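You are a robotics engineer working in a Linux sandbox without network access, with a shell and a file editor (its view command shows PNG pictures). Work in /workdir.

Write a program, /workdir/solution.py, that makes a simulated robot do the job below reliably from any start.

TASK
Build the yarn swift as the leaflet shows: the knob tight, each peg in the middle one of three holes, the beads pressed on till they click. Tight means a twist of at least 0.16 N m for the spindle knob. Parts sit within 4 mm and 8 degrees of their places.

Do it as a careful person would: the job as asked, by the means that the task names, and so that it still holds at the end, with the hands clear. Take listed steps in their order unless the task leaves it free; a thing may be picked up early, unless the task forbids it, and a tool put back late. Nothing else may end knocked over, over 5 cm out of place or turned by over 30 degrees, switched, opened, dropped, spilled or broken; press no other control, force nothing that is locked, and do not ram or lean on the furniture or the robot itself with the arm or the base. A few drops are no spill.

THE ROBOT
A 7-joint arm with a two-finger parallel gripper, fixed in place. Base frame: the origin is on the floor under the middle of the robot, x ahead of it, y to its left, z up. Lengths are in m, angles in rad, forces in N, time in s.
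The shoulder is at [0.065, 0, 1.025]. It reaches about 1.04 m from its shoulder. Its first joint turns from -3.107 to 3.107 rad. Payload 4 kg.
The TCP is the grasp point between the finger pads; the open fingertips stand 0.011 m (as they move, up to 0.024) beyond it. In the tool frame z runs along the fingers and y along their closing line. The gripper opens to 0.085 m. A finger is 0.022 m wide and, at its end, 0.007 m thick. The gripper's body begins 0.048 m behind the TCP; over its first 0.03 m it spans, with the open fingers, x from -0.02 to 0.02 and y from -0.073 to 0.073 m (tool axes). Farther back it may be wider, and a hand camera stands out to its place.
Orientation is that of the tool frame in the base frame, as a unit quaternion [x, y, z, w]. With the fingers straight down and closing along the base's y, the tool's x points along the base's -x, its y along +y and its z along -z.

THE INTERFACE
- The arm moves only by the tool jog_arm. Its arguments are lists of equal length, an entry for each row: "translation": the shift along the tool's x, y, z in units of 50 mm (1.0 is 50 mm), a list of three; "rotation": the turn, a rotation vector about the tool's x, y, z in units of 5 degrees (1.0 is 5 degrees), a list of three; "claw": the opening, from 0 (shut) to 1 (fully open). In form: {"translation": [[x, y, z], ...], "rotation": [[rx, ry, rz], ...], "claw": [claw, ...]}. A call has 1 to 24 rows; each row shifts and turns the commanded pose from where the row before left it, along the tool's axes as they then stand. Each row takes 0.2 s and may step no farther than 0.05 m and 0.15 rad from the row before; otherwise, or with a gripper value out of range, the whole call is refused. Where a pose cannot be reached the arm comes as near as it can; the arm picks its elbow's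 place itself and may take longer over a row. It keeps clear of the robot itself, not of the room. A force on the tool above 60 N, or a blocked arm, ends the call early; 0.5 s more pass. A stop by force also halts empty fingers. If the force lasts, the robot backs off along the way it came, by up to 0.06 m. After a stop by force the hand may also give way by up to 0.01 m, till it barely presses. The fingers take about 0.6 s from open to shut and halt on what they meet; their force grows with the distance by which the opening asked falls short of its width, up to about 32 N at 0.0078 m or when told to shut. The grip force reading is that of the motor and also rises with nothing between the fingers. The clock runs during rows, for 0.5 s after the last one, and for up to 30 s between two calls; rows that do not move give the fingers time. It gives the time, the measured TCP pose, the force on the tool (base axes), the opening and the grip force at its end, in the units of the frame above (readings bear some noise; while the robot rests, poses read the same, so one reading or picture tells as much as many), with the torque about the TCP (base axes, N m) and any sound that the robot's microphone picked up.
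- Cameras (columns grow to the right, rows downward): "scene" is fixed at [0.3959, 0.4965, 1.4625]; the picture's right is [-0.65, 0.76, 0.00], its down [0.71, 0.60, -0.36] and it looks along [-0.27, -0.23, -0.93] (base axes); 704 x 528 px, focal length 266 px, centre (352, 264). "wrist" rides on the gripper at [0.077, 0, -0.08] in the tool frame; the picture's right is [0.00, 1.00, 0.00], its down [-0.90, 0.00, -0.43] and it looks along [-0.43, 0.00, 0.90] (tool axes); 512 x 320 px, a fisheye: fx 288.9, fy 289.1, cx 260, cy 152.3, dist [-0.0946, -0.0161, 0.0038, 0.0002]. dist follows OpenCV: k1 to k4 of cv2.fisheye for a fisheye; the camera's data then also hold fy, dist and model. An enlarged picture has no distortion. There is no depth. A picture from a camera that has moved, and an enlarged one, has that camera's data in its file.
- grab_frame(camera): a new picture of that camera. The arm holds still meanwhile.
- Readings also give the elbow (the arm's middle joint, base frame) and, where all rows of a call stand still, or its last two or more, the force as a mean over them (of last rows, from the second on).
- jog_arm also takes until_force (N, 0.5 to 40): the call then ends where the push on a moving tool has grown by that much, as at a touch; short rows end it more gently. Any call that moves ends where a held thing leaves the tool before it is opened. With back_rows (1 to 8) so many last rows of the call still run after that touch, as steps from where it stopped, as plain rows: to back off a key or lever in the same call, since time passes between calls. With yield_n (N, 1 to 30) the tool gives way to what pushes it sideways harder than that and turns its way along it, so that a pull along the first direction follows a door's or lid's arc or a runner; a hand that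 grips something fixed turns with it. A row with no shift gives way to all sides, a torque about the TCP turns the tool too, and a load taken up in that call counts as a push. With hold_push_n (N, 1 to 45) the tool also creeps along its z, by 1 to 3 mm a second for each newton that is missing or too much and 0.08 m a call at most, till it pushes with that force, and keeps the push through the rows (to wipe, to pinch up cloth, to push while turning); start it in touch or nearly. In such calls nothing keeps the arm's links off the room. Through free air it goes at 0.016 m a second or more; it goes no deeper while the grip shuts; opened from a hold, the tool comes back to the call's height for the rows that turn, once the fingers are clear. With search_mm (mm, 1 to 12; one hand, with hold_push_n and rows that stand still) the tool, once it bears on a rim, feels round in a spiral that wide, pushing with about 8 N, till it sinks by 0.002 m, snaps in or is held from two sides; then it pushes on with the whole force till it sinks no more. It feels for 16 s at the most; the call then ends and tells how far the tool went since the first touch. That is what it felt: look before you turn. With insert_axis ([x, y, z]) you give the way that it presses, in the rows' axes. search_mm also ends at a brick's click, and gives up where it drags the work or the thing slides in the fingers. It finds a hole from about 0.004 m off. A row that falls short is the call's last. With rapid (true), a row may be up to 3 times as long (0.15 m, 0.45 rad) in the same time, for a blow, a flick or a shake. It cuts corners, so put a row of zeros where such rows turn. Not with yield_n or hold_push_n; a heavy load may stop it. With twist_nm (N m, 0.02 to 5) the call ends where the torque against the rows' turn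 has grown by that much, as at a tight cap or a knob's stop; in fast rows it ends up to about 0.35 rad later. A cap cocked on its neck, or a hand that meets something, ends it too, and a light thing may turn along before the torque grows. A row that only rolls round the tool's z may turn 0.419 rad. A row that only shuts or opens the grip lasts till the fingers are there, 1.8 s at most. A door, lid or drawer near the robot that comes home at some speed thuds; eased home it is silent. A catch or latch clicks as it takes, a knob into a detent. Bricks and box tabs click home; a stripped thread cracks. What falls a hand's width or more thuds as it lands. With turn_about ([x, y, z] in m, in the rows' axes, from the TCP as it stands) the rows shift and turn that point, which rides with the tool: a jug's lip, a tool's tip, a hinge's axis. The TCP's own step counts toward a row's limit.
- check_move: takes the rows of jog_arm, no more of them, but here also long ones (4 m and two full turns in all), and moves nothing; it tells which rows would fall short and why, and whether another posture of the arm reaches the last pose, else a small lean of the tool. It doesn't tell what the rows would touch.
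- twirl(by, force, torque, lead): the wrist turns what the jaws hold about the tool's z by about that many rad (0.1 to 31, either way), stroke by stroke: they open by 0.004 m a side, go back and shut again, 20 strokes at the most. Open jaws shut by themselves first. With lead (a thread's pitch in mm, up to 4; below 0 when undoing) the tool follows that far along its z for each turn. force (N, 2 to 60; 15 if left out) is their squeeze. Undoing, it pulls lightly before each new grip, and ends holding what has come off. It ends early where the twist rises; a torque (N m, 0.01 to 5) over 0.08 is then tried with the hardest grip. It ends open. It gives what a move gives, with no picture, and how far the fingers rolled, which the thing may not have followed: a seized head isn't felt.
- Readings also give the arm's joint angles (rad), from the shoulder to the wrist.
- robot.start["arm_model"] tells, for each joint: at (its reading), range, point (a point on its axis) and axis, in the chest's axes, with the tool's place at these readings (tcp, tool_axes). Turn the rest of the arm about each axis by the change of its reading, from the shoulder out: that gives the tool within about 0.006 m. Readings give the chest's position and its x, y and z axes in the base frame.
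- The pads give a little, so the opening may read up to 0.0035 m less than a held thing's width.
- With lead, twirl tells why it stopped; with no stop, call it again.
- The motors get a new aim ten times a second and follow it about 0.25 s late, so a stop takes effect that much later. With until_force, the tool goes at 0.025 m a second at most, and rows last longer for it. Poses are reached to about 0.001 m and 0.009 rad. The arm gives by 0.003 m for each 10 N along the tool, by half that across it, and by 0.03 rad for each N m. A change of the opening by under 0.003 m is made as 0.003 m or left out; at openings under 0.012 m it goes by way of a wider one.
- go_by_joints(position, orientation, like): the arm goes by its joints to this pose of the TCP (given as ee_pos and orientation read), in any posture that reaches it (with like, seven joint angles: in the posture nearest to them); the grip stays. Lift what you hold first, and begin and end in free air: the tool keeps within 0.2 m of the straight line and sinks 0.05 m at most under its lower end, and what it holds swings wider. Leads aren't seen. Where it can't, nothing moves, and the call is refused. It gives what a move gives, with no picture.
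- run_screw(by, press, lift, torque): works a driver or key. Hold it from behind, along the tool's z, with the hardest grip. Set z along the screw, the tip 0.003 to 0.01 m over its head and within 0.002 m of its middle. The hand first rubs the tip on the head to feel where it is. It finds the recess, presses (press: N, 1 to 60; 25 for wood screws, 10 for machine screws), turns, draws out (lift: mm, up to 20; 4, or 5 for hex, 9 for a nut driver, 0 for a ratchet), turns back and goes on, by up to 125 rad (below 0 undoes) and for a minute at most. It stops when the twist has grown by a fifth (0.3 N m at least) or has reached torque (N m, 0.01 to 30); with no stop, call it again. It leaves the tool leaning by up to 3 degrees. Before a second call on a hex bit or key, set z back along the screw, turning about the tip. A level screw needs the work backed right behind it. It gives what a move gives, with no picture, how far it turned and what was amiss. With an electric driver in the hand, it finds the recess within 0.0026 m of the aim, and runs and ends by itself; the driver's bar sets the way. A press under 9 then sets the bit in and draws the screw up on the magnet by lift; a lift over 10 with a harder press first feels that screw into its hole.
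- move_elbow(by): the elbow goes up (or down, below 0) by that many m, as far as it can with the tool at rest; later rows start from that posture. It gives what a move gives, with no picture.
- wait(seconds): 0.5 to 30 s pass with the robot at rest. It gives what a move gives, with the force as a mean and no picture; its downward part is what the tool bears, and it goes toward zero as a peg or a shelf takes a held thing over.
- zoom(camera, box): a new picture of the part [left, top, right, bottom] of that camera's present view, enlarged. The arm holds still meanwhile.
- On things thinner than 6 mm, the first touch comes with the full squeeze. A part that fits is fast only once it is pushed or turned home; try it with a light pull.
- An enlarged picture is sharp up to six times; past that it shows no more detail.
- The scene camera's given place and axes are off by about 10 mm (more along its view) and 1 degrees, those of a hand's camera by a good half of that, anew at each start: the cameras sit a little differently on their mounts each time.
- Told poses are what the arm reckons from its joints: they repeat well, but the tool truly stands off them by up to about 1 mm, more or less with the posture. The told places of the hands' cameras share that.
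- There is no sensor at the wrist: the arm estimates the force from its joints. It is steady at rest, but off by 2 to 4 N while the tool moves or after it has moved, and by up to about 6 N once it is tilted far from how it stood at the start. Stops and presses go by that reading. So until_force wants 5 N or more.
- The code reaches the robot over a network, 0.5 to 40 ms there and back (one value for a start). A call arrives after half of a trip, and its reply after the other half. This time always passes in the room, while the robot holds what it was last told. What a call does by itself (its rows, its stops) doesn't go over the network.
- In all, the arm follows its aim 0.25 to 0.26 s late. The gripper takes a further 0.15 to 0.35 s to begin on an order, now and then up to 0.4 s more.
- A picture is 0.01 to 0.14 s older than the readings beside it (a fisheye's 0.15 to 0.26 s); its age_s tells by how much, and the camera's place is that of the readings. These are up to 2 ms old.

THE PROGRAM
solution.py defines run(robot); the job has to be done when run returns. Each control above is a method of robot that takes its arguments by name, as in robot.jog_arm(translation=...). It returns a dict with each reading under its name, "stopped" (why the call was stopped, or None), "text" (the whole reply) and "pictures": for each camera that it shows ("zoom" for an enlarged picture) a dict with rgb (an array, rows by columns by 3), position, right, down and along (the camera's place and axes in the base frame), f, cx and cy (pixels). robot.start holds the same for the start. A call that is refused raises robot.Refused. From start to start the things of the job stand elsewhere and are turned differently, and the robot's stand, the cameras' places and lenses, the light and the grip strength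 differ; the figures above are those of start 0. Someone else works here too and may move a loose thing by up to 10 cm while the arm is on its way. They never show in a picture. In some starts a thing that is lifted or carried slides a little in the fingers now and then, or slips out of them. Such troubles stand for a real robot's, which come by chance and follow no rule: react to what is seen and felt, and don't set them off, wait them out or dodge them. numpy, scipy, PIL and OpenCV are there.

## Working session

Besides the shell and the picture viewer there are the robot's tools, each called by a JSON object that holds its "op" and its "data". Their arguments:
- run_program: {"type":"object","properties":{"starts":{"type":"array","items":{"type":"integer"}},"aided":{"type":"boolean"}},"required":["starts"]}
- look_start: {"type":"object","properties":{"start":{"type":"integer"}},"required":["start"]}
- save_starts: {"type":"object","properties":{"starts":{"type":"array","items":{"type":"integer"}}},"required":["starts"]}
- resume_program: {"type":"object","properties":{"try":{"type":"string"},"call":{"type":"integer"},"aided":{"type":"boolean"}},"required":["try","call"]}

Start 0 reads:
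time_s: 0.0
ee_pos: [-0.0247, 0.3754, 1.0744]
orientation: [0.0, 1.0, 0.0, 0.0]
ft_force: [0.0, 0.0, 0.0]
moment: [0.0, 0.0, 0.0]
width: 0.0852
grip_force: 0.1
joint angles: [1.491, 0.202, -0.374, 1.555, 0.073, 1.398, 1.272]
elbow: [0.0721, 0.0811, 1.437]
chest position: [-0.0001, 0.0001, 1.0249]
chest axes: [[1.0, 0.0, 0.0], [0.0, 1.0, 0.0], [0.0, 0.0, 1.0]]
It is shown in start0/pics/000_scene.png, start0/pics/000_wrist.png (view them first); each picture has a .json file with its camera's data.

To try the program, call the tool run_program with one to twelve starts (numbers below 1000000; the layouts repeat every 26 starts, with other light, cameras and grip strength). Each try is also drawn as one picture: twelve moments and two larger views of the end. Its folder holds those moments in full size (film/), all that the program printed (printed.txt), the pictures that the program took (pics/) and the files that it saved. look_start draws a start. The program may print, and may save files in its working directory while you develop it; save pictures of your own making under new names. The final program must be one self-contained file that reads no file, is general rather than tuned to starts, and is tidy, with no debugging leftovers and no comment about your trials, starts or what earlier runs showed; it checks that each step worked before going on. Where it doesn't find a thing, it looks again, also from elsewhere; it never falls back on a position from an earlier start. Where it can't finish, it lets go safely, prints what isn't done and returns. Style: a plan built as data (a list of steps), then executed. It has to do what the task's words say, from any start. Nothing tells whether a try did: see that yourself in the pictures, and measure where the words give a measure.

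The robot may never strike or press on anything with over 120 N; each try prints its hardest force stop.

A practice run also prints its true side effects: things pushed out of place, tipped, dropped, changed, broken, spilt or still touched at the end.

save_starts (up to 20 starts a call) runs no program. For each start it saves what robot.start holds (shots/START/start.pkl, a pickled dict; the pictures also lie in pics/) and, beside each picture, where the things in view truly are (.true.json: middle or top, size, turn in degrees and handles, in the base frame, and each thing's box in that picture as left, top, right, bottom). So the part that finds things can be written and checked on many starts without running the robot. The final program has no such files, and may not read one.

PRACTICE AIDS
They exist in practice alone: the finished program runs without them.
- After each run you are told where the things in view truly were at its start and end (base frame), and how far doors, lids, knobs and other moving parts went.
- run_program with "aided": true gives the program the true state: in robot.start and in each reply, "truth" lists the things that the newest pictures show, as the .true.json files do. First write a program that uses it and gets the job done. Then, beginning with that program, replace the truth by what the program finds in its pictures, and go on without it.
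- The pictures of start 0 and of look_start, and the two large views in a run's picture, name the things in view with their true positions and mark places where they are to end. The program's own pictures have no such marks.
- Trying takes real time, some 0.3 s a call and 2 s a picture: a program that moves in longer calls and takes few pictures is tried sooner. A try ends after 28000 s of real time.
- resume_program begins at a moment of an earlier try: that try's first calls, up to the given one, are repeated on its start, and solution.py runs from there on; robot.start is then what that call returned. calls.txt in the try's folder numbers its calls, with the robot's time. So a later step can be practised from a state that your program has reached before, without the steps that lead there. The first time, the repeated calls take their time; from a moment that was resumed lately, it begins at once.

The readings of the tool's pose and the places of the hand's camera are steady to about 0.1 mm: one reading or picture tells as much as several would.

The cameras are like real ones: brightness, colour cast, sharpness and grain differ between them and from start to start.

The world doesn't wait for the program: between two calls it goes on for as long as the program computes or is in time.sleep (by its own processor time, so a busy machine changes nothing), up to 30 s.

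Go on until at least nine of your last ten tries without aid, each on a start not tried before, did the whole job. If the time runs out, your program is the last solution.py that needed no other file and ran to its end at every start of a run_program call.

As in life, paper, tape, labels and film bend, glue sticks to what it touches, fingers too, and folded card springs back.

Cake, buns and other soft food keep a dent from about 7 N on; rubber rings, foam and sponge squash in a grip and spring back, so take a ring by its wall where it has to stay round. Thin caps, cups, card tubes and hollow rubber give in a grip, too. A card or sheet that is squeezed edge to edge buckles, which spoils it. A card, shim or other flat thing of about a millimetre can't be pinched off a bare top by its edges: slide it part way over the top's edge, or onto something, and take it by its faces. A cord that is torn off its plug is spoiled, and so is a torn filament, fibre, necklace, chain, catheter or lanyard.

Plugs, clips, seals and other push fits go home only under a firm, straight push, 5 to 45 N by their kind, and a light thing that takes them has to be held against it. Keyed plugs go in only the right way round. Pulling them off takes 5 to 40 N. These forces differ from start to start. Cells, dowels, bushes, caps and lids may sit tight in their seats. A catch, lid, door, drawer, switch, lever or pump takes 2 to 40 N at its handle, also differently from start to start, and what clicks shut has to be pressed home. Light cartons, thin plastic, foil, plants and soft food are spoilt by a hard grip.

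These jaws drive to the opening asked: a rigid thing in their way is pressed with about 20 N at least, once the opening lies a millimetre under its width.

```bash
cd /workdir; ls -laR . | head -50; cat start0/pics/*.json; nproc; free -g
```

```text
.:
total 16
drwxr-xr-x  4 agent agent 4096 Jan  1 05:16 .
drwxr-xr-x 22 root  root  4096 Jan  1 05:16 ..
drwxr-xr-x  2 agent agent 4096 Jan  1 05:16 pics
drwxr-xr-x  3 agent agent 4096 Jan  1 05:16 start0

./pics:
total 8
drwxr-xr-x 2 agent agent 4096 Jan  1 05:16 .
drwxr-xr-x 4 agent agent 4096 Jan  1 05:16 ..

./start0:
total 12
drwxr-xr-x 3 agent agent 4096 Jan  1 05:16 .
drwxr-xr-x 4 agent agent 4096 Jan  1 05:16 ..
drwxr-xr-x 2 agent agent 4096 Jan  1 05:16 pics

./start0/pics:
total 780
drwxr-xr-x 2 agent agent   4096 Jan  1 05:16 .
drwxr-xr-x 3 agent agent   4096 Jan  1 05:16 ..
-rw-r--r-- 1 agent agent    198 Jan  1  1970 000_scene.json
-rw-r--r-- 1 agent agent 520075 Jan  1  1970 000_scene.png
-rw-r--r-- 1 agent agent    275 Jan  1  1970 000_wrist.json
-rw-r--r-- 1 agent agent 258703 Jan  1  1970 000_wrist.png
{"position": [0.3959, 0.4965, 1.4625], "right": [-0.6467, 0.7627, 0.0], "down": [0.7127, 0.6043, -0.3562], "along": [-0.2717, -0.2304, -0.9344], "f": 265.8, "cx": 352.0, "cy": 264.0, "age_s": 0.033}{"position": [-0.1023, 0.3747, 1.1541], "right": [0.0006, 1.0, -0.0001], "down": [0.9035, -0.0004, 0.4286], "along": [0.4286, -0.0004, -0.9035], "f": 288.9, "cx": 260.0, "cy": 152.3, "fy": 289.1, "dist": [-0.0946, -0.0161, 0.0038, 0.0002], "model": "fisheye", "age_s": 0.207}2
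               total        used        free      shared  buff/cache   available
Mem:               3           0           3           0           0           3
Swap:              0           0           0
```

View /workdir/start0/pics/000_scene.png

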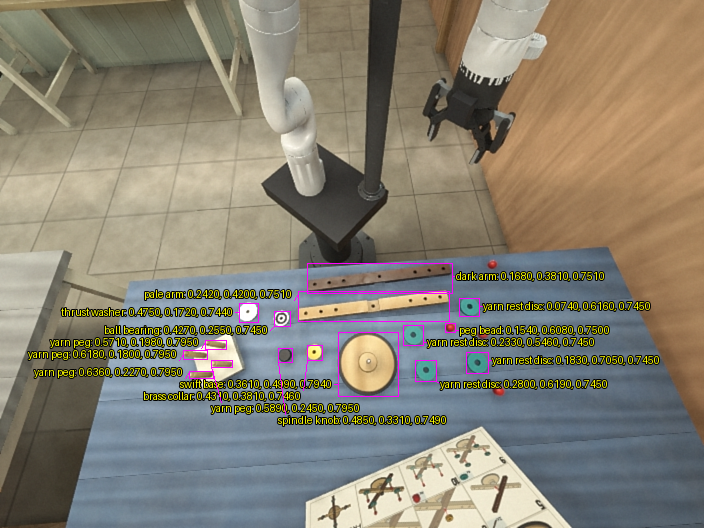

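View /workdir/start0/pics/000_wrist.png

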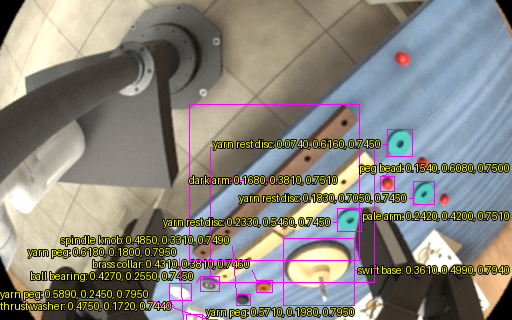

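{"op": "save_starts", "data": {"starts": [0,1,2,3,4,5,6,7,8,9,10,11,12]}}

```text
shots/0: start.pkl, pics/000_scene.true.json, pics/000_wrist.true.json
shots/1: start.pkl, pics/000_scene.true.json, pics/000_wrist.true.json
shots/2: start.pkl, pics/000_scene.true.json, pics/000_wrist.true.json
shots/3: start.pkl, pics/000_scene.true.json, pics/000_wrist.true.json
shots/4: start.pkl, pics/000_scene.true.json, pics/000_wrist.true.json
shots/5: start.pkl, pics/000_scene.true.json, pics/000_wrist.true.json
shots/6: start.pkl, pics/000_scene.true.json, pics/000_wrist.true.json
shots/7: start.pkl, pics/000_scene.true.json, pics/000_wrist.true.json
shots/8: start.pkl, pics/000_scene.true.json, pics/000_wrist.true.json
shots/9: start.pkl, pics/000_scene.true.json, pics/000_wrist.true.json
shots/10: start.pkl, pics/000_scene.true.json, pics/000_wrist.true.json
shots/11: start.pkl, pics/000_scene.true.json, pics/000_wrist.true.json
shots/12: start.pkl, pics/000_scene.true.json, pics/000_wrist.true.json
```

{"op": "look_start", "data": {"start": 1}}

```text
time_s: 0.0
ee_pos: [0.1722, 0.4227, 1.0212]
orientation: [0.0, 1.0, 0.001, 0.0]
ft_force: [0.0, 0.0, 0.0]
moment: [0.0, 0.0, 0.0]
width: 0.0851
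grip_force: 0.1
joint angles: [1.311, 0.33, 0.005, 1.538, -0.002, 1.272, 1.836]
elbow: [0.1, 0.13, 1.4228]
chest position: [-0.0001, -0.0, 1.0247]
chest axes: [[1.0, 0.0, 0.0], [0.0, 1.0, 0.0], [0.0, 0.0, 1.0]]
pictures: runs/002_start1/pics/000_scene.png, runs/002_start1/pics/000_wrist.png
```

```bash
cd /workdir; cat shots/0/pics/000_scene.true.json; echo; python3 -c "
import pickle
d=pickle.load(open('shots/0/start.pkl','rb'))
for k,v in d.items():
    if k=='pictures':
        for c,p in v.items(): print(c,{a:(b if a!='rgb' else b.shape) for a,b in p.items()})
    else: print(k,repr(v))
"; ls shots/0/pics; python3 -V; pip list 2>/dev/null
```

```text
{"time_s": 0.0, "things": [{"name": "swift base", "centre": [0.361, 0.499, 0.794], "size": [0.15, 0.15, 0.108], "yaw": 44.0, "tilt": 0, "foot_top_z": [0.74, 0.848], "box": [338, 332, 398, 396]}, {"name": "ball bearing", "centre": [0.427, 0.255, 0.745], "size": [0.04, 0.04, 0.011], "yaw": 151.0, "tilt": 0, "foot_top_z": [0.74, 0.751], "box": [274, 311, 290, 326]}, {"name": "thrust washer", "centre": [0.475, 0.172, 0.744], "size": [0.05, 0.05, 0.009], "yaw": 26.0, "tilt": 0, "foot_top_z": [0.74, 0.749], "box": [239, 303, 258, 322]}, {"name": "brass collar", "centre": [0.431, 0.381, 0.746], "size": [0.036, 0.036, 0.012], "yaw": -102.0, "tilt": 0, "foot_top_z": [0.74, 0.752], "box": [307, 345, 322, 360]}, {"name": "pale arm", "centre": [0.242, 0.42, 0.751], "size": [0.4, 0.03, 0.022], "yaw": -42.0, "tilt": 0, "foot_top_z": [0.74, 0.762], "box": [298, 291, 449, 321]}, {"name": "dark arm", "centre": [0.168, 0.381, 0.751], "size": [0.4, 0.03, 0.022], "yaw": -42.0, "tilt": 0, "foot_top_z": [0.74, 0.762], "box": [307, 263, 452, 293]}, {"name": "yarn peg", "centre": [0.571, 0.198, 0.795], "size": [0.014, 0.014, 0.101], "yaw": 159.0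, "tilt": 0, "foot_top_z": [0.745, 0.846], "box": [205, 340, 226, 349]}, {"name": "yarn rest disc", "centre": [0.28, 0.619, 0.745], "size": [0.048, 0.048, 0.01], "yaw": 57.0, "tilt": 0, "foot_top_z": [0.74, 0.75], "box": [415, 360, 436, 381]}, {"name": "yarn peg", "centre": [0.589, 0.245, 0.795], "size": [0.014, 0.014, 0.101], "yaw": 159.0, "tilt": 0, "foot_top_z": [0.745, 0.846], "box": [211, 360, 232, 367]}, {"name": "yarn rest disc", "centre": [0.183, 0.705, 0.745], "size": [0.048, 0.048, 0.01], "yaw": -26.0, "tilt": 0, "foot_top_z": [0.74, 0.75], "box": [466, 352, 488, 373]}, {"name": "yarn peg", "centre": [0.618, 0.18, 0.795], "size": [0.014, 0.014, 0.101], "yaw": 159.0, "tilt": 0, "foot_top_z": [0.745, 0.846], "box": [183, 350, 207, 359]}, {"name": "yarn rest disc", "centre": [0.233, 0.546, 0.745], "size": [0.048, 0.048, 0.01], "yaw": 42.0, "tilt": 0, "foot_top_z": [0.74, 0.75], "box": [403, 325, 423, 345]}, {"name": "yarn peg", "centre": [0.636, 0.227, 0.795], "size": [0.014, 0.014, 0.101], "yaw": 159.0, "tilt": 0, "foot_top_z": [0.745, 0.846], "box": [189, 371, 213, 378]}, {"name": "yarn rest disc", "centre": [0.074, 0.616, 0.745], "size": [0.048, 0.048, 0.01], "yaw": -55.0, "tilt": 0, "foot_top_z": [0.74, 0.75], "box": [459, 298, 479, 316]}, {"name": "spindle knob", "centre": [0.485, 0.331, 0.749], "size": [0.034, 0.034, 0.018], "yaw": -41.0, "tilt": 0, "foot_top_z": [0.74, 0.758], "box": [278, 348, 292, 362]}, {"name": "peg bead", "centre": [0.154, 0.608, 0.75], "size": [0.022, 0.022, 0.02], "yaw": 49.0, "tilt": 0, "foot_top_z": [0.74, 0.76], "box": [445, 323, 455, 332]}]}
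stopped None
text 'time_s: 0.0\nee_pos: [-0.0247, 0.3754, 1.0744]\norientation: [0.0, 1.0, 0.0, 0.0]\nft_force: [0.0, 0.0, 0.0]\nmoment: [0.0, 0.0, 0.0]\nwidth: 0.0852\ngrip_force: 0.1\njoint angles: [1.491, 0.202, -0.374, 1.555, 0.073, 1.398, 1.272]\nelbow: [0.0721, 0.0811, 1.437]\nchest position: [-0.0001, 0.0001, 1.0249]\nchest axes: [[1.0, 0.0, 0.0], [0.0, 1.0, 0.0], [0.0, 0.0, 1.0]]'
time_s 0.0
ee_pos [-0.0247, 0.3754, 1.0744]
orientation [0.0, 1.0, 0.0, 0.0]
ft_force [0.0, 0.0, 0.0]
moment [0.0, 0.0, 0.0]
width 0.0852
grip_force 0.1
joint angles [1.491, 0.202, -0.374, 1.555, 0.073, 1.398, 1.272]
elbow [0.0721, 0.0811, 1.437]
chest position [-0.0001, 0.0001, 1.0249]
chest axes [[1.0, 0.0, 0.0], [0.0, 1.0, 0.0], [0.0, 0.0, 1.0]]
scene {'position': array([0.3959, 0.4965, 1.4625]), 'right': array([-0.6467,  0.7627,  0.    ]), 'down': array([ 0.7127,  0.6043, -0.3562]), 'along': array([-0.2717, -0.2304, -0.9344]), 'f': 265.8, 'cx': 352.0, 'cy': 264.0, 'age_s': 0.033, 'rgb': (528, 704, 3)}
wrist {'position': array([-0.1023,  0.3747,  1.1541]), 'right': array([ 6.e-04,  1.e+00, -1.e-04]), 'down': array([ 9.035e-01, -4.000e-04,  4.286e-01]), 'along': array([ 4.286e-01, -4.000e-04, -9.035e-01]), 'f': 288.9, 'cx': 260.0, 'cy': 152.3, 'fy': 289.1, 'dist': array([-0.0946, -0.0161,  0.0038,  0.0002]), 'model': 'fisheye', 'age_s': 0.207, 'rgb': (320, 512, 3)}
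arm_model {'at': [1.48964, 0.20193, -0.3728, 1.55579, 0.07383, 1.39853, 1.27269], 'range': [[-3.05433, 3.05433], [-2.19911, 2.19911], [-3.05433, 3.05433], [0.03491, 2.53073], [-3.05433, 3.05433], [-2.04204, 2.04204], [-3.05433, 3.05433]], 'point': [[0.06, 0.0, -0.1284], [0.0654, -0.0004, 0.0], [0.0751, 0.0411, 0.2061], [0.0724, 0.0814, 0.4127], [0.0062, 0.2759, 0.3773], [-0.0246, 0.3756, 0.3591], [-0.0248, 0.3754, 0.1916]], 'axis': [[0.0, 0.0, 1.0], [-0.9967, 0.081, 0.0], [-0.0162, -0.1999, -0.9797], [-0.9572, -0.2802, 0.073], [0.2888, -0.9418, 0.172], [-0.9561, -0.2931, 0.0003], [0.0001, 0.0007, 1.0]], 'slides': [False, False, False, False, False, False, False], 'tcp': [-0.0248, 0.3753, 0.0496], 'tool_axes': [[-1.0, 0.0006, 0.0001], [0.0006, 1.0, -0.0007], [-0.0001, -0.0007, -1.0]]}
000_scene.json
000_scene.png
000_scene.true.json
000_wrist.json
000_wrist.png
000_wrist.true.json
Python 3.13.15
```

View /workdir/runs/002_start1/pics/000_scene.png

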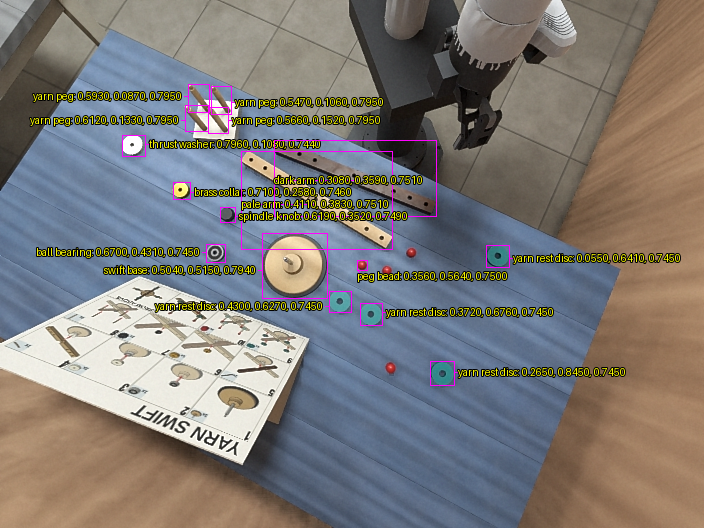

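```bash
cd /workdir; cat > solution.py <<'E'
def run(robot):
    for box in ([0,270,320,470],[0,290,130,400],[100,280,230,390],[190,310,320,420],[150,370,280,470],[70,350,200,450],[0,320,120,420],[230,130,450,260],[250,220,340,310],[170,70,260,150],[110,130,250,270],[320,230,420,330]):
        r = robot.zoom(camera="scene", box=box)
        z = r["pictures"]["zoom"]
        print(box, z["rgb"].shape, {k:v for k,v in z.items() if k!="rgb"})
        print(r.keys(), r["text"])
E
```

```text
(no output)
```

{"op": "run_program", "data": {"starts": [1], "aided": true}}

```text
start 1: the program ran to its end; ended at 1 s after 12 calls; force stops 0; side effects: none; picture: runs/003_start1/film.png
truly, at the start (base frame, m): swift base middle [0.504, 0.515, 0.794], turned -47.0 degrees; ball bearing middle [0.67, 0.431, 0.745], turned -62.0 degrees; thrust washer middle [0.796, 0.108, 0.744], turned -116.0 degrees; brass collar middle [0.71, 0.258, 0.746], turned -153.0 degrees; pale arm middle [0.411, 0.383, 0.751], turned -50.0 degrees; dark arm middle [0.308, 0.359, 0.751], turned -41.0 degrees; yarn peg middle [0.547, 0.106, 0.795], turned 157.0 degrees; yarn rest disc middle [0.055, 0.641, 0.745], turned -79.0 degrees; yarn peg middle [0.566, 0.152, 0.795], turned 157.0 degrees; yarn rest disc middle [0.372, 0.676, 0.745], turned -34.0 degrees; yarn peg middle [0.593, 0.087, 0.795], turned 157.0 degrees; yarn rest disc middle [0.265, 0.845, 0.745], turned -80.0 degrees; yarn peg middle [0.612, 0.133, 0.795], turned 157.0 degrees; yarn rest disc middle [0.43, 0.627, 0.745], turned -44.0 degrees; spindle knob middle [0.619, 0.352, 0.749], turned 80.0 degrees; peg bead middle [0.356, 0.564, 0.75], turned -90.0 degrees
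truly, at the end (base frame, m): swift base middle [0.504, 0.515, 0.794], turned -47.0 degrees; ball bearing middle [0.67, 0.431, 0.745], turned -62.0 degrees; thrust washer middle [0.796, 0.108, 0.744], turned -116.0 degrees; brass collar middle [0.71, 0.258, 0.746], turned -153.0 degrees; pale arm middle [0.411, 0.383, 0.751], turned -50.0 degrees; dark arm middle [0.308, 0.359, 0.751], turned -41.0 degrees; yarn peg middle [0.547, 0.106, 0.795], turned 157.0 degrees; yarn rest disc middle [0.055, 0.641, 0.745], turned -79.0 degrees; yarn peg middle [0.566, 0.152, 0.795], turned 157.0 degrees; yarn rest disc middle [0.372, 0.676, 0.745], turned -34.0 degrees; yarn peg middle [0.593, 0.087, 0.795], turned 157.0 degrees; yarn rest disc middle [0.265, 0.845, 0.745], turned -80.0 degrees; yarn peg middle [0.612, 0.133, 0.795], turned 157.0 degrees; yarn rest disc middle [0.43, 0.627, 0.745], turned -44.0 degrees; spindle knob middle [0.619, 0.352, 0.749], turned 80.0 degrees; peg bead middle [0.356, 0.564, 0.75], turned -90.0 degrees
320, 120, 420] (528, 704, 3) {'position': array([0.3994, 0.648 , 1.4617]), 'right': array([-0.9538,  0.3006,  0.    ]), 'down': array([ 0.2977,  0.9447, -0.1379]), 'along': array([-0.0414, -0.1315, -0.9905]), 'f': 1671.8, 'cx': 1858.6, 'cy': -295.7, 'age_s': 0.082}
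dict_keys(['stopped', 'text', '5.28 times; it has an f, cx and cy of its own', 'truth', 'pictures']) 5.28 times; it has an f, cx and cy of its own
[230, 130, 450, 260] (528, 704, 3) {'position': array([0.3994, 0.648 , 1.4617]), 'right': array([-0.9538,  0.3006,  0.    ]), 'down': array([ 0.2977,  0.9447, -0.1379]), 'along': array([-0.0414, -0.1315, -0.9905]), 'f': 1013.2, 'cx': 390.4, 'cy': 484.8, 'age_s': 0.088}
dict_keys(['stopped', 'text', '3.20 times; it has an f, cx and cy of its own', 'truth', 'pictures']) 3.20 times; it has an f, cx and cy of its own
[250, 220, 340, 310] (528, 704, 3) {'position': array([0.3994, 0.648 , 1.4617]), 'right': array([-0.9538,  0.3006,  0.    ]), 'down': array([ 0.2977,  0.9447, -0.1379]), 'along': array([-0.0414, -0.1315, -0.9905]), 'f': 1857.5, 'cx': 686.4, 'cy': 258.1, 'age_s': 0.095}
dict_keys(['stopped', 'text', '5.87 times; it has an f, cx and cy of its own', 'truth', 'pictures']) 5.87 times; it has an f, cx and cy of its own
[170, 70, 260, 150] (528, 704, 3) {'position': array([0.3994, 0.648 , 1.4617]), 'right': array([-0.9538,  0.3006,  0.    ]), 'down': array([ 0.2977,  0.9447, -0.1379]), 'along': array([-0.0414, -0.1315, -0.9905]), 'f': 2089.7, 'cx': 1256.2, 'cy': 1280.4, 'age_s': 0.069}
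dict_keys(['stopped', 'text', '6.60 times; it has an f, cx and cy of its own', 'truth', 'pictures']) 6.60 times; it has an f, cx and cy of its own
[110, 130, 250, 270] (528, 704, 3) {'position': array([0.3994, 0.648 , 1.4617]), 'right': array([-0.9538,  0.3006,  0.    ]), 'down': array([ 0.2977,  0.9447, -0.1379]), 'along': array([-0.0414, -0.1315, -0.9905]), 'f': 1194.1, 'cx': 1000.7, 'cy': 505.4, 'age_s': 0.085}
dict_keys(['stopped', 'text', '3.77 times; it has an f, cx and cy of its own', 'truth', 'pictures']) 3.77 times; it has an f, cx and cy of its own
[320, 230, 420, 330] (528, 704, 3) {'position': array([0.3994, 0.648 , 1.4617]), 'right': array([-0.9538,  0.3006,  0.    ]), 'down': array([ 0.2977,  0.9447, -0.1379]), 'along': array([-0.0414, -0.1315, -0.9905]), 'f': 1671.8, 'cx': 257.0, 'cy': 179.5, 'age_s': 0.069}
dict_keys(['stopped', 'text', '5.28 times; it has an f, cx and cy of its own', 'truth', 'pictures']) 5.28 times; it has an f, cx and cy of its own
```

```bash
cd /workdir; ls runs/003_start1 runs/003_start1/pics; cat runs/003_start1/calls.txt | head
```

```text
runs/003_start1:
calls.txt
film
film.png
pics
printed.txt
solution.py

runs/003_start1/pics:
000_scene.json
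000_scene.png
000_wrist.json
000_wrist.png
001_zoom.json
001_zoom.png
002_zoom.json
002_zoom.png
003_zoom.json
003_zoom.png
004_zoom.json
004_zoom.png
005_zoom.json
005_zoom.png
006_zoom.json
006_zoom.png
007_zoom.json
007_zoom.png
008_zoom.json
008_zoom.png
009_zoom.json
009_zoom.png
010_zoom.json
010_zoom.png
011_zoom.json
011_zoom.png
012_zoom.json
012_zoom.png
1 0.1 s zoom
2 0.1 s zoom
3 0.1 s zoom
4 0.2 s zoom
5 0.2 s zoom
6 0.2 s zoom
7 0.3 s zoom
8 0.3 s zoom
9 0.4 s zoom
10 0.4 s zoom
```

```bash
cd /workdir; mkdir -p tmp; python3 -c "
from PIL import Image
for i in range(1,8):
    im=Image.open(f'runs/003_start1/pics/{i:03d}_zoom.png').rotate(180+15,resample=Image.BICUBIC,expand=True); im=im.resize((im.width*3//2,im.height*3//2),Image.LANCZOS); im.save(f'tmp/l{i}.png')
"
```

```text
(no output)
```

View /workdir/tmp/l1.png

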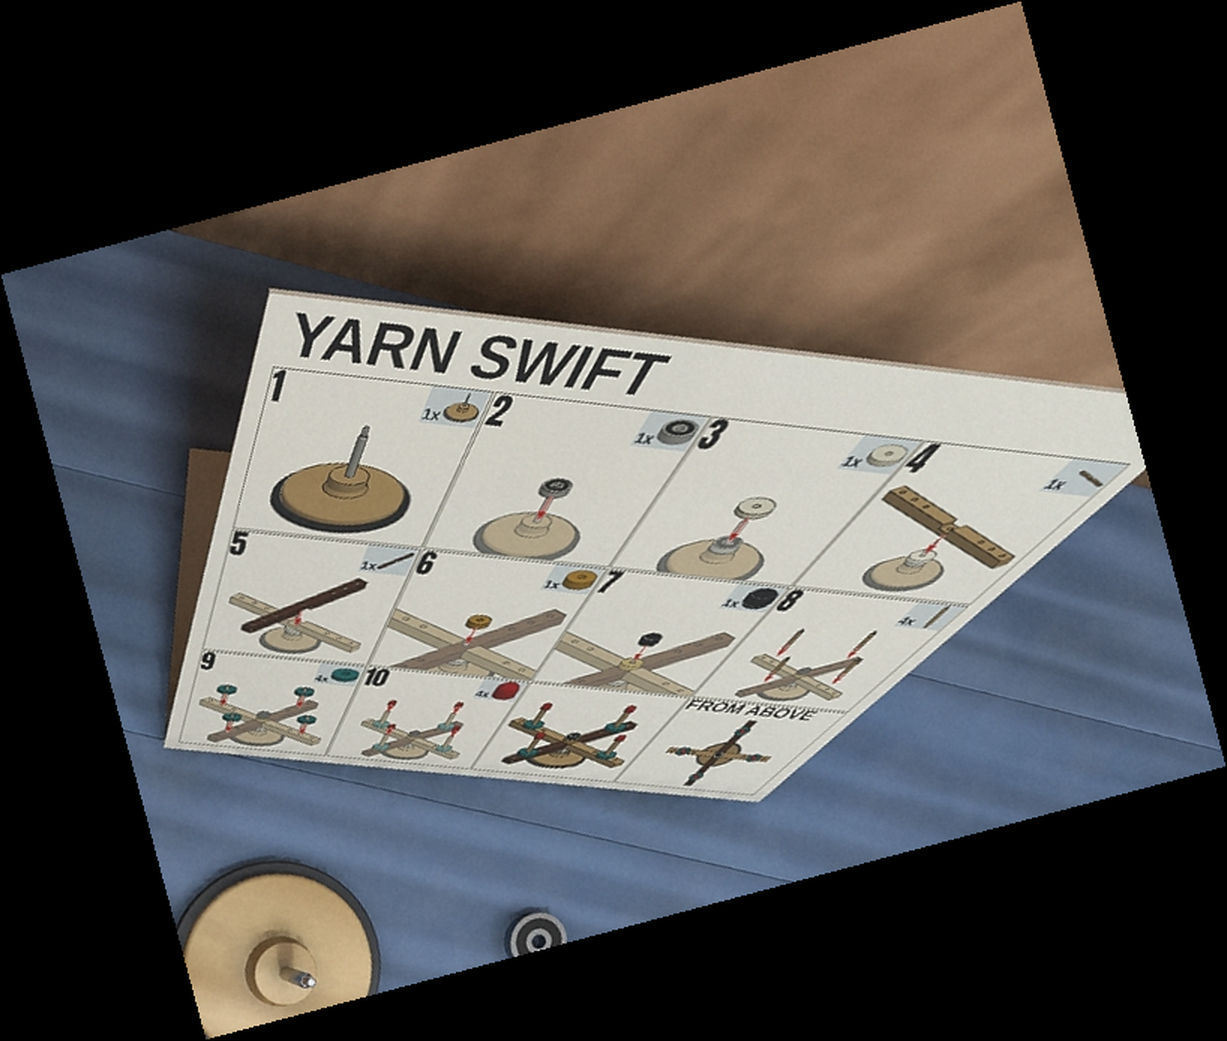

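View /workdir/tmp/l3.png

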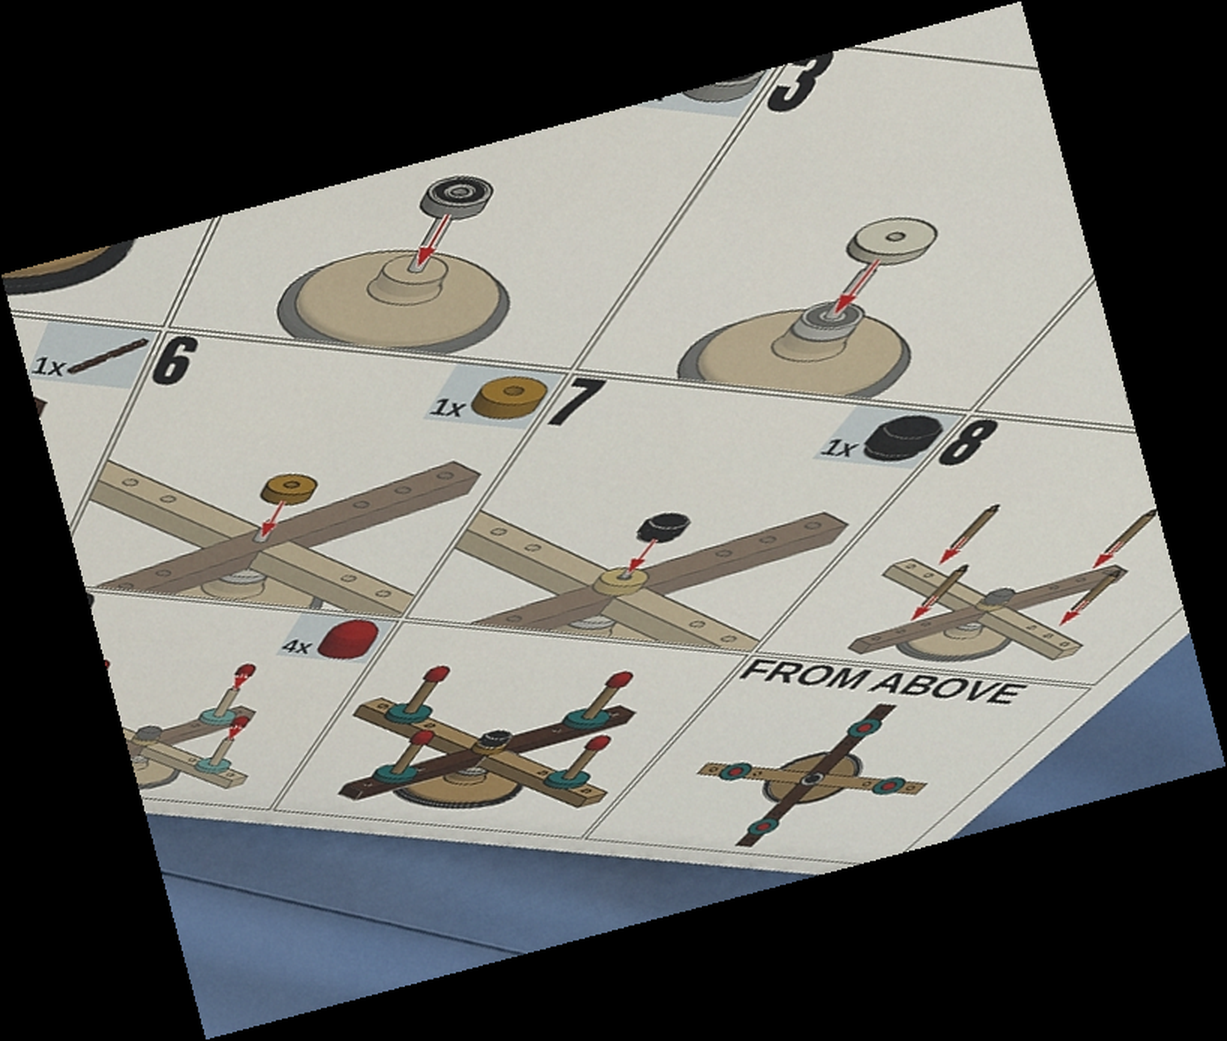

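View /workdir/runs/003_start1/pics/008_zoom.png

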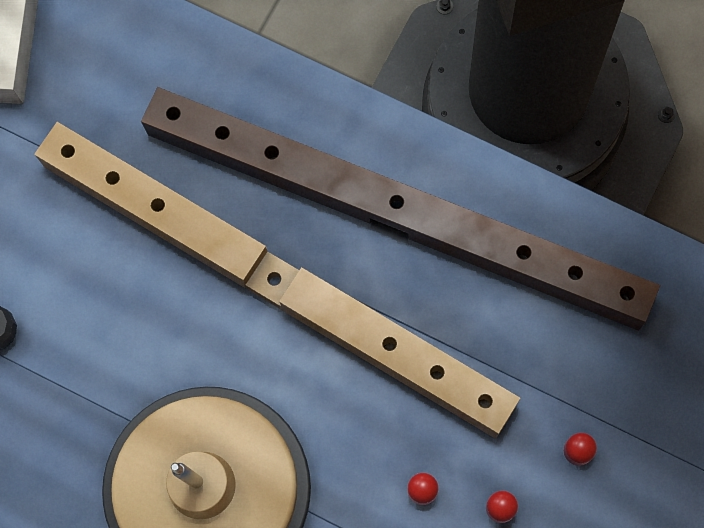

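```bash
cd /workdir; python3 -c "
from PIL import Image
ims=[Image.open(f'runs/003_start1/pics/{i:03d}_zoom.png') for i in (9,10,11,12)]
W=Image.new('RGB',(1408,1056))
for k,im in enumerate(ims): W.paste(im,((k%2)*704,(k//2)*528))
W.save('tmp/m.png')
ims=[Image.open(f'shots/{i}/pics/000_scene.png').resize((528,396)) for i in range(12)]
W=Image.new('RGB',(528*3,396*4))
for k,im in enumerate(ims): W.paste(im,((k%3)*528,(k//3)*396))
W.save('tmp/m2.png')
"
```

```text
(no output)
```

View /workdir/tmp/m.png

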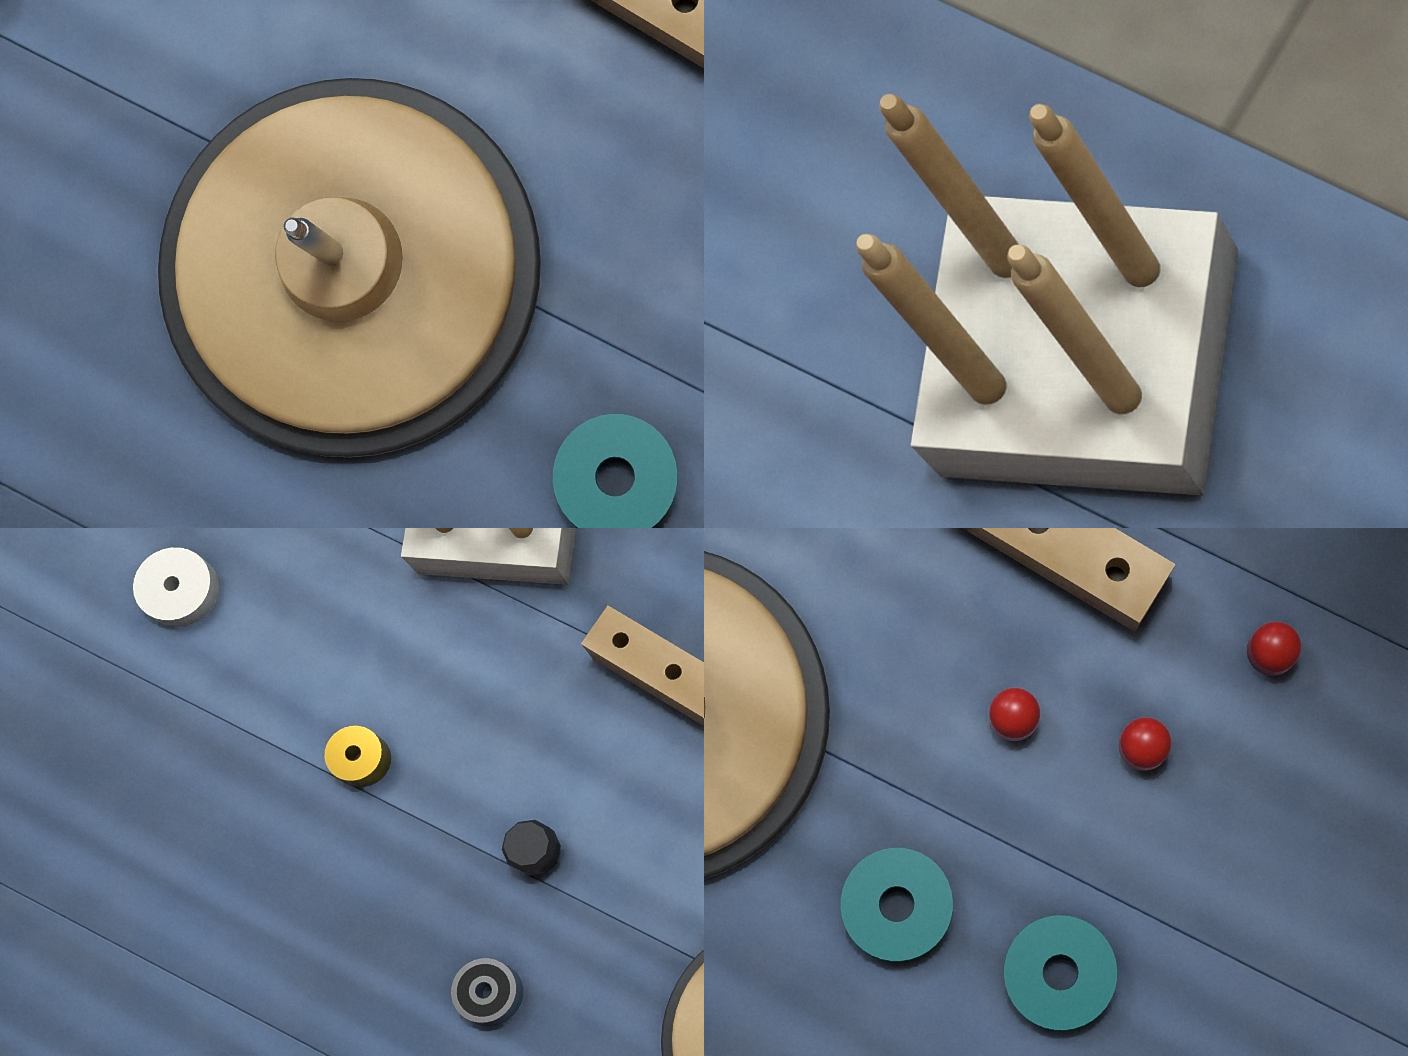

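View /workdir/tmp/m2.png

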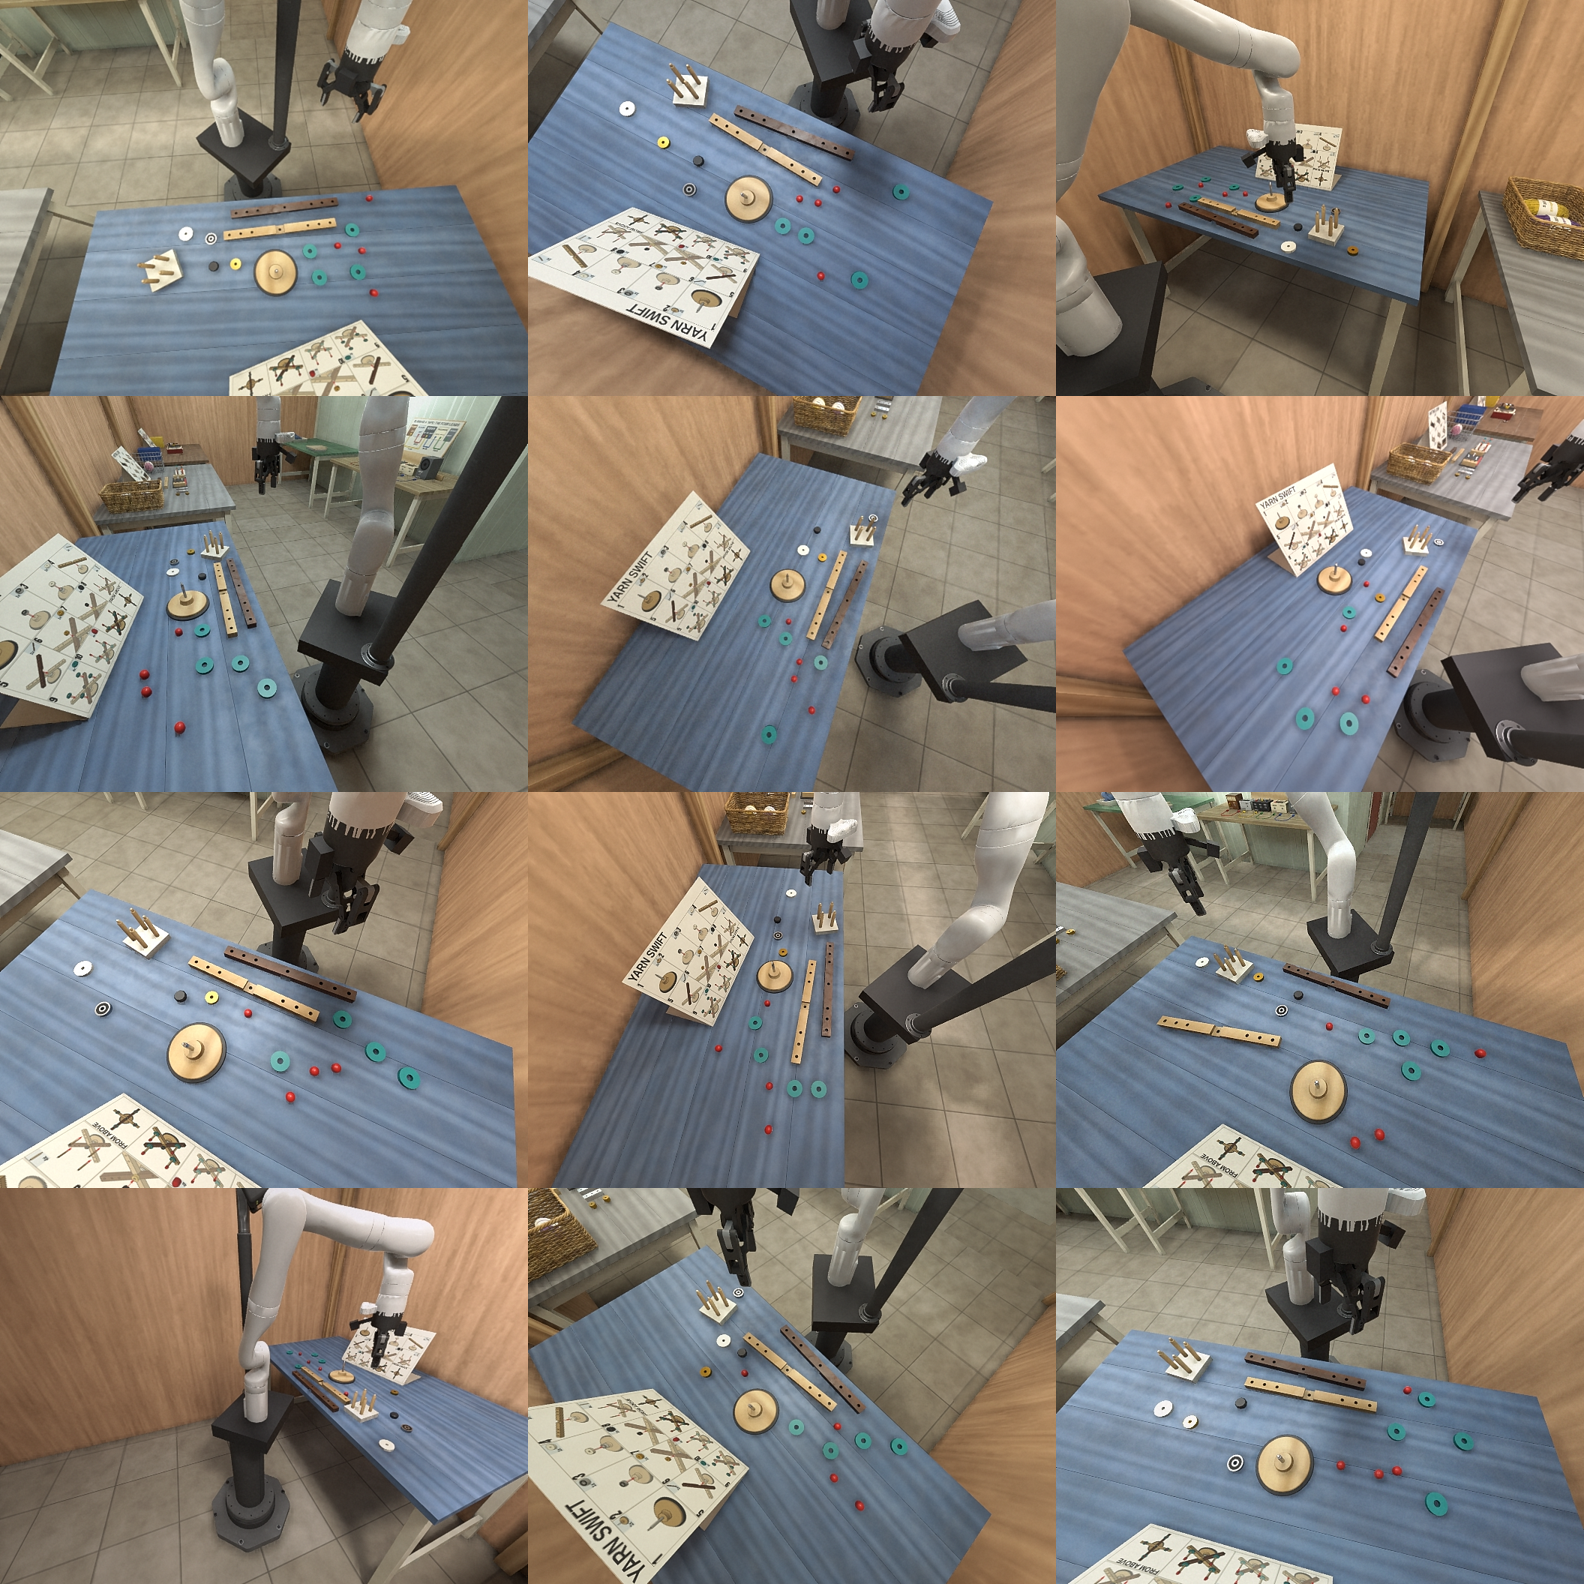

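```bash
cd /workdir; python3 -c "
import json,pickle,numpy as np
for s in range(13):
    d=pickle.load(open(f'shots/{s}/start.pkl','rb'))
    T={}
    for c in ('scene','wrist'):
        for t in json.load(open(f'shots/{s}/pics/000_{c}.true.json'))['things']:
            T[(t['name'],tuple(t['centre']))]=t
    print('==',s,d['ee_pos'],d['orientation'],d['chest position'],'scene',d['scene']['position'],d['scene']['f'],'wr',d['wrist']['f'],d['wrist']['position']-d['ee_pos'],d['wrist']['along'], d['wrist'].get('model'))
    o=[]
    for k,t in sorted(T.items()):
        c=t['centre']; o.append('%s(%.2f@%d,%s z%.3f)'%(t['name'].split()[-1] if 'arm' not in t['name'] else t['name'][:4],np.hypot(c[0]-.06,c[1]),np.degrees(np.arctan2(c[1],c[0]-.06)),('y%d'%t['yaw'] if 'arm' in t['name'] else ''),t['foot_top_z'][0]))
    print(' '.join(o))
    print({t['name']:t['size'] for t in T.values()}) if s in(0,5,9) else 0
"
```

```text
Traceback (most recent call last):
  File "<string>", line 9, in <module>
    print('==',s,d['ee_pos'],d['orientation'],d['chest position'],'scene',d['scene']['position'],d['scene']['f'],'wr',d['wrist']['f'],d['wrist']['position']-d['ee_pos'],d['wrist']['along'], d['wrist'].get('model'))
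                                                                          ~^^^^^^^^^
KeyError: 'scene'
```

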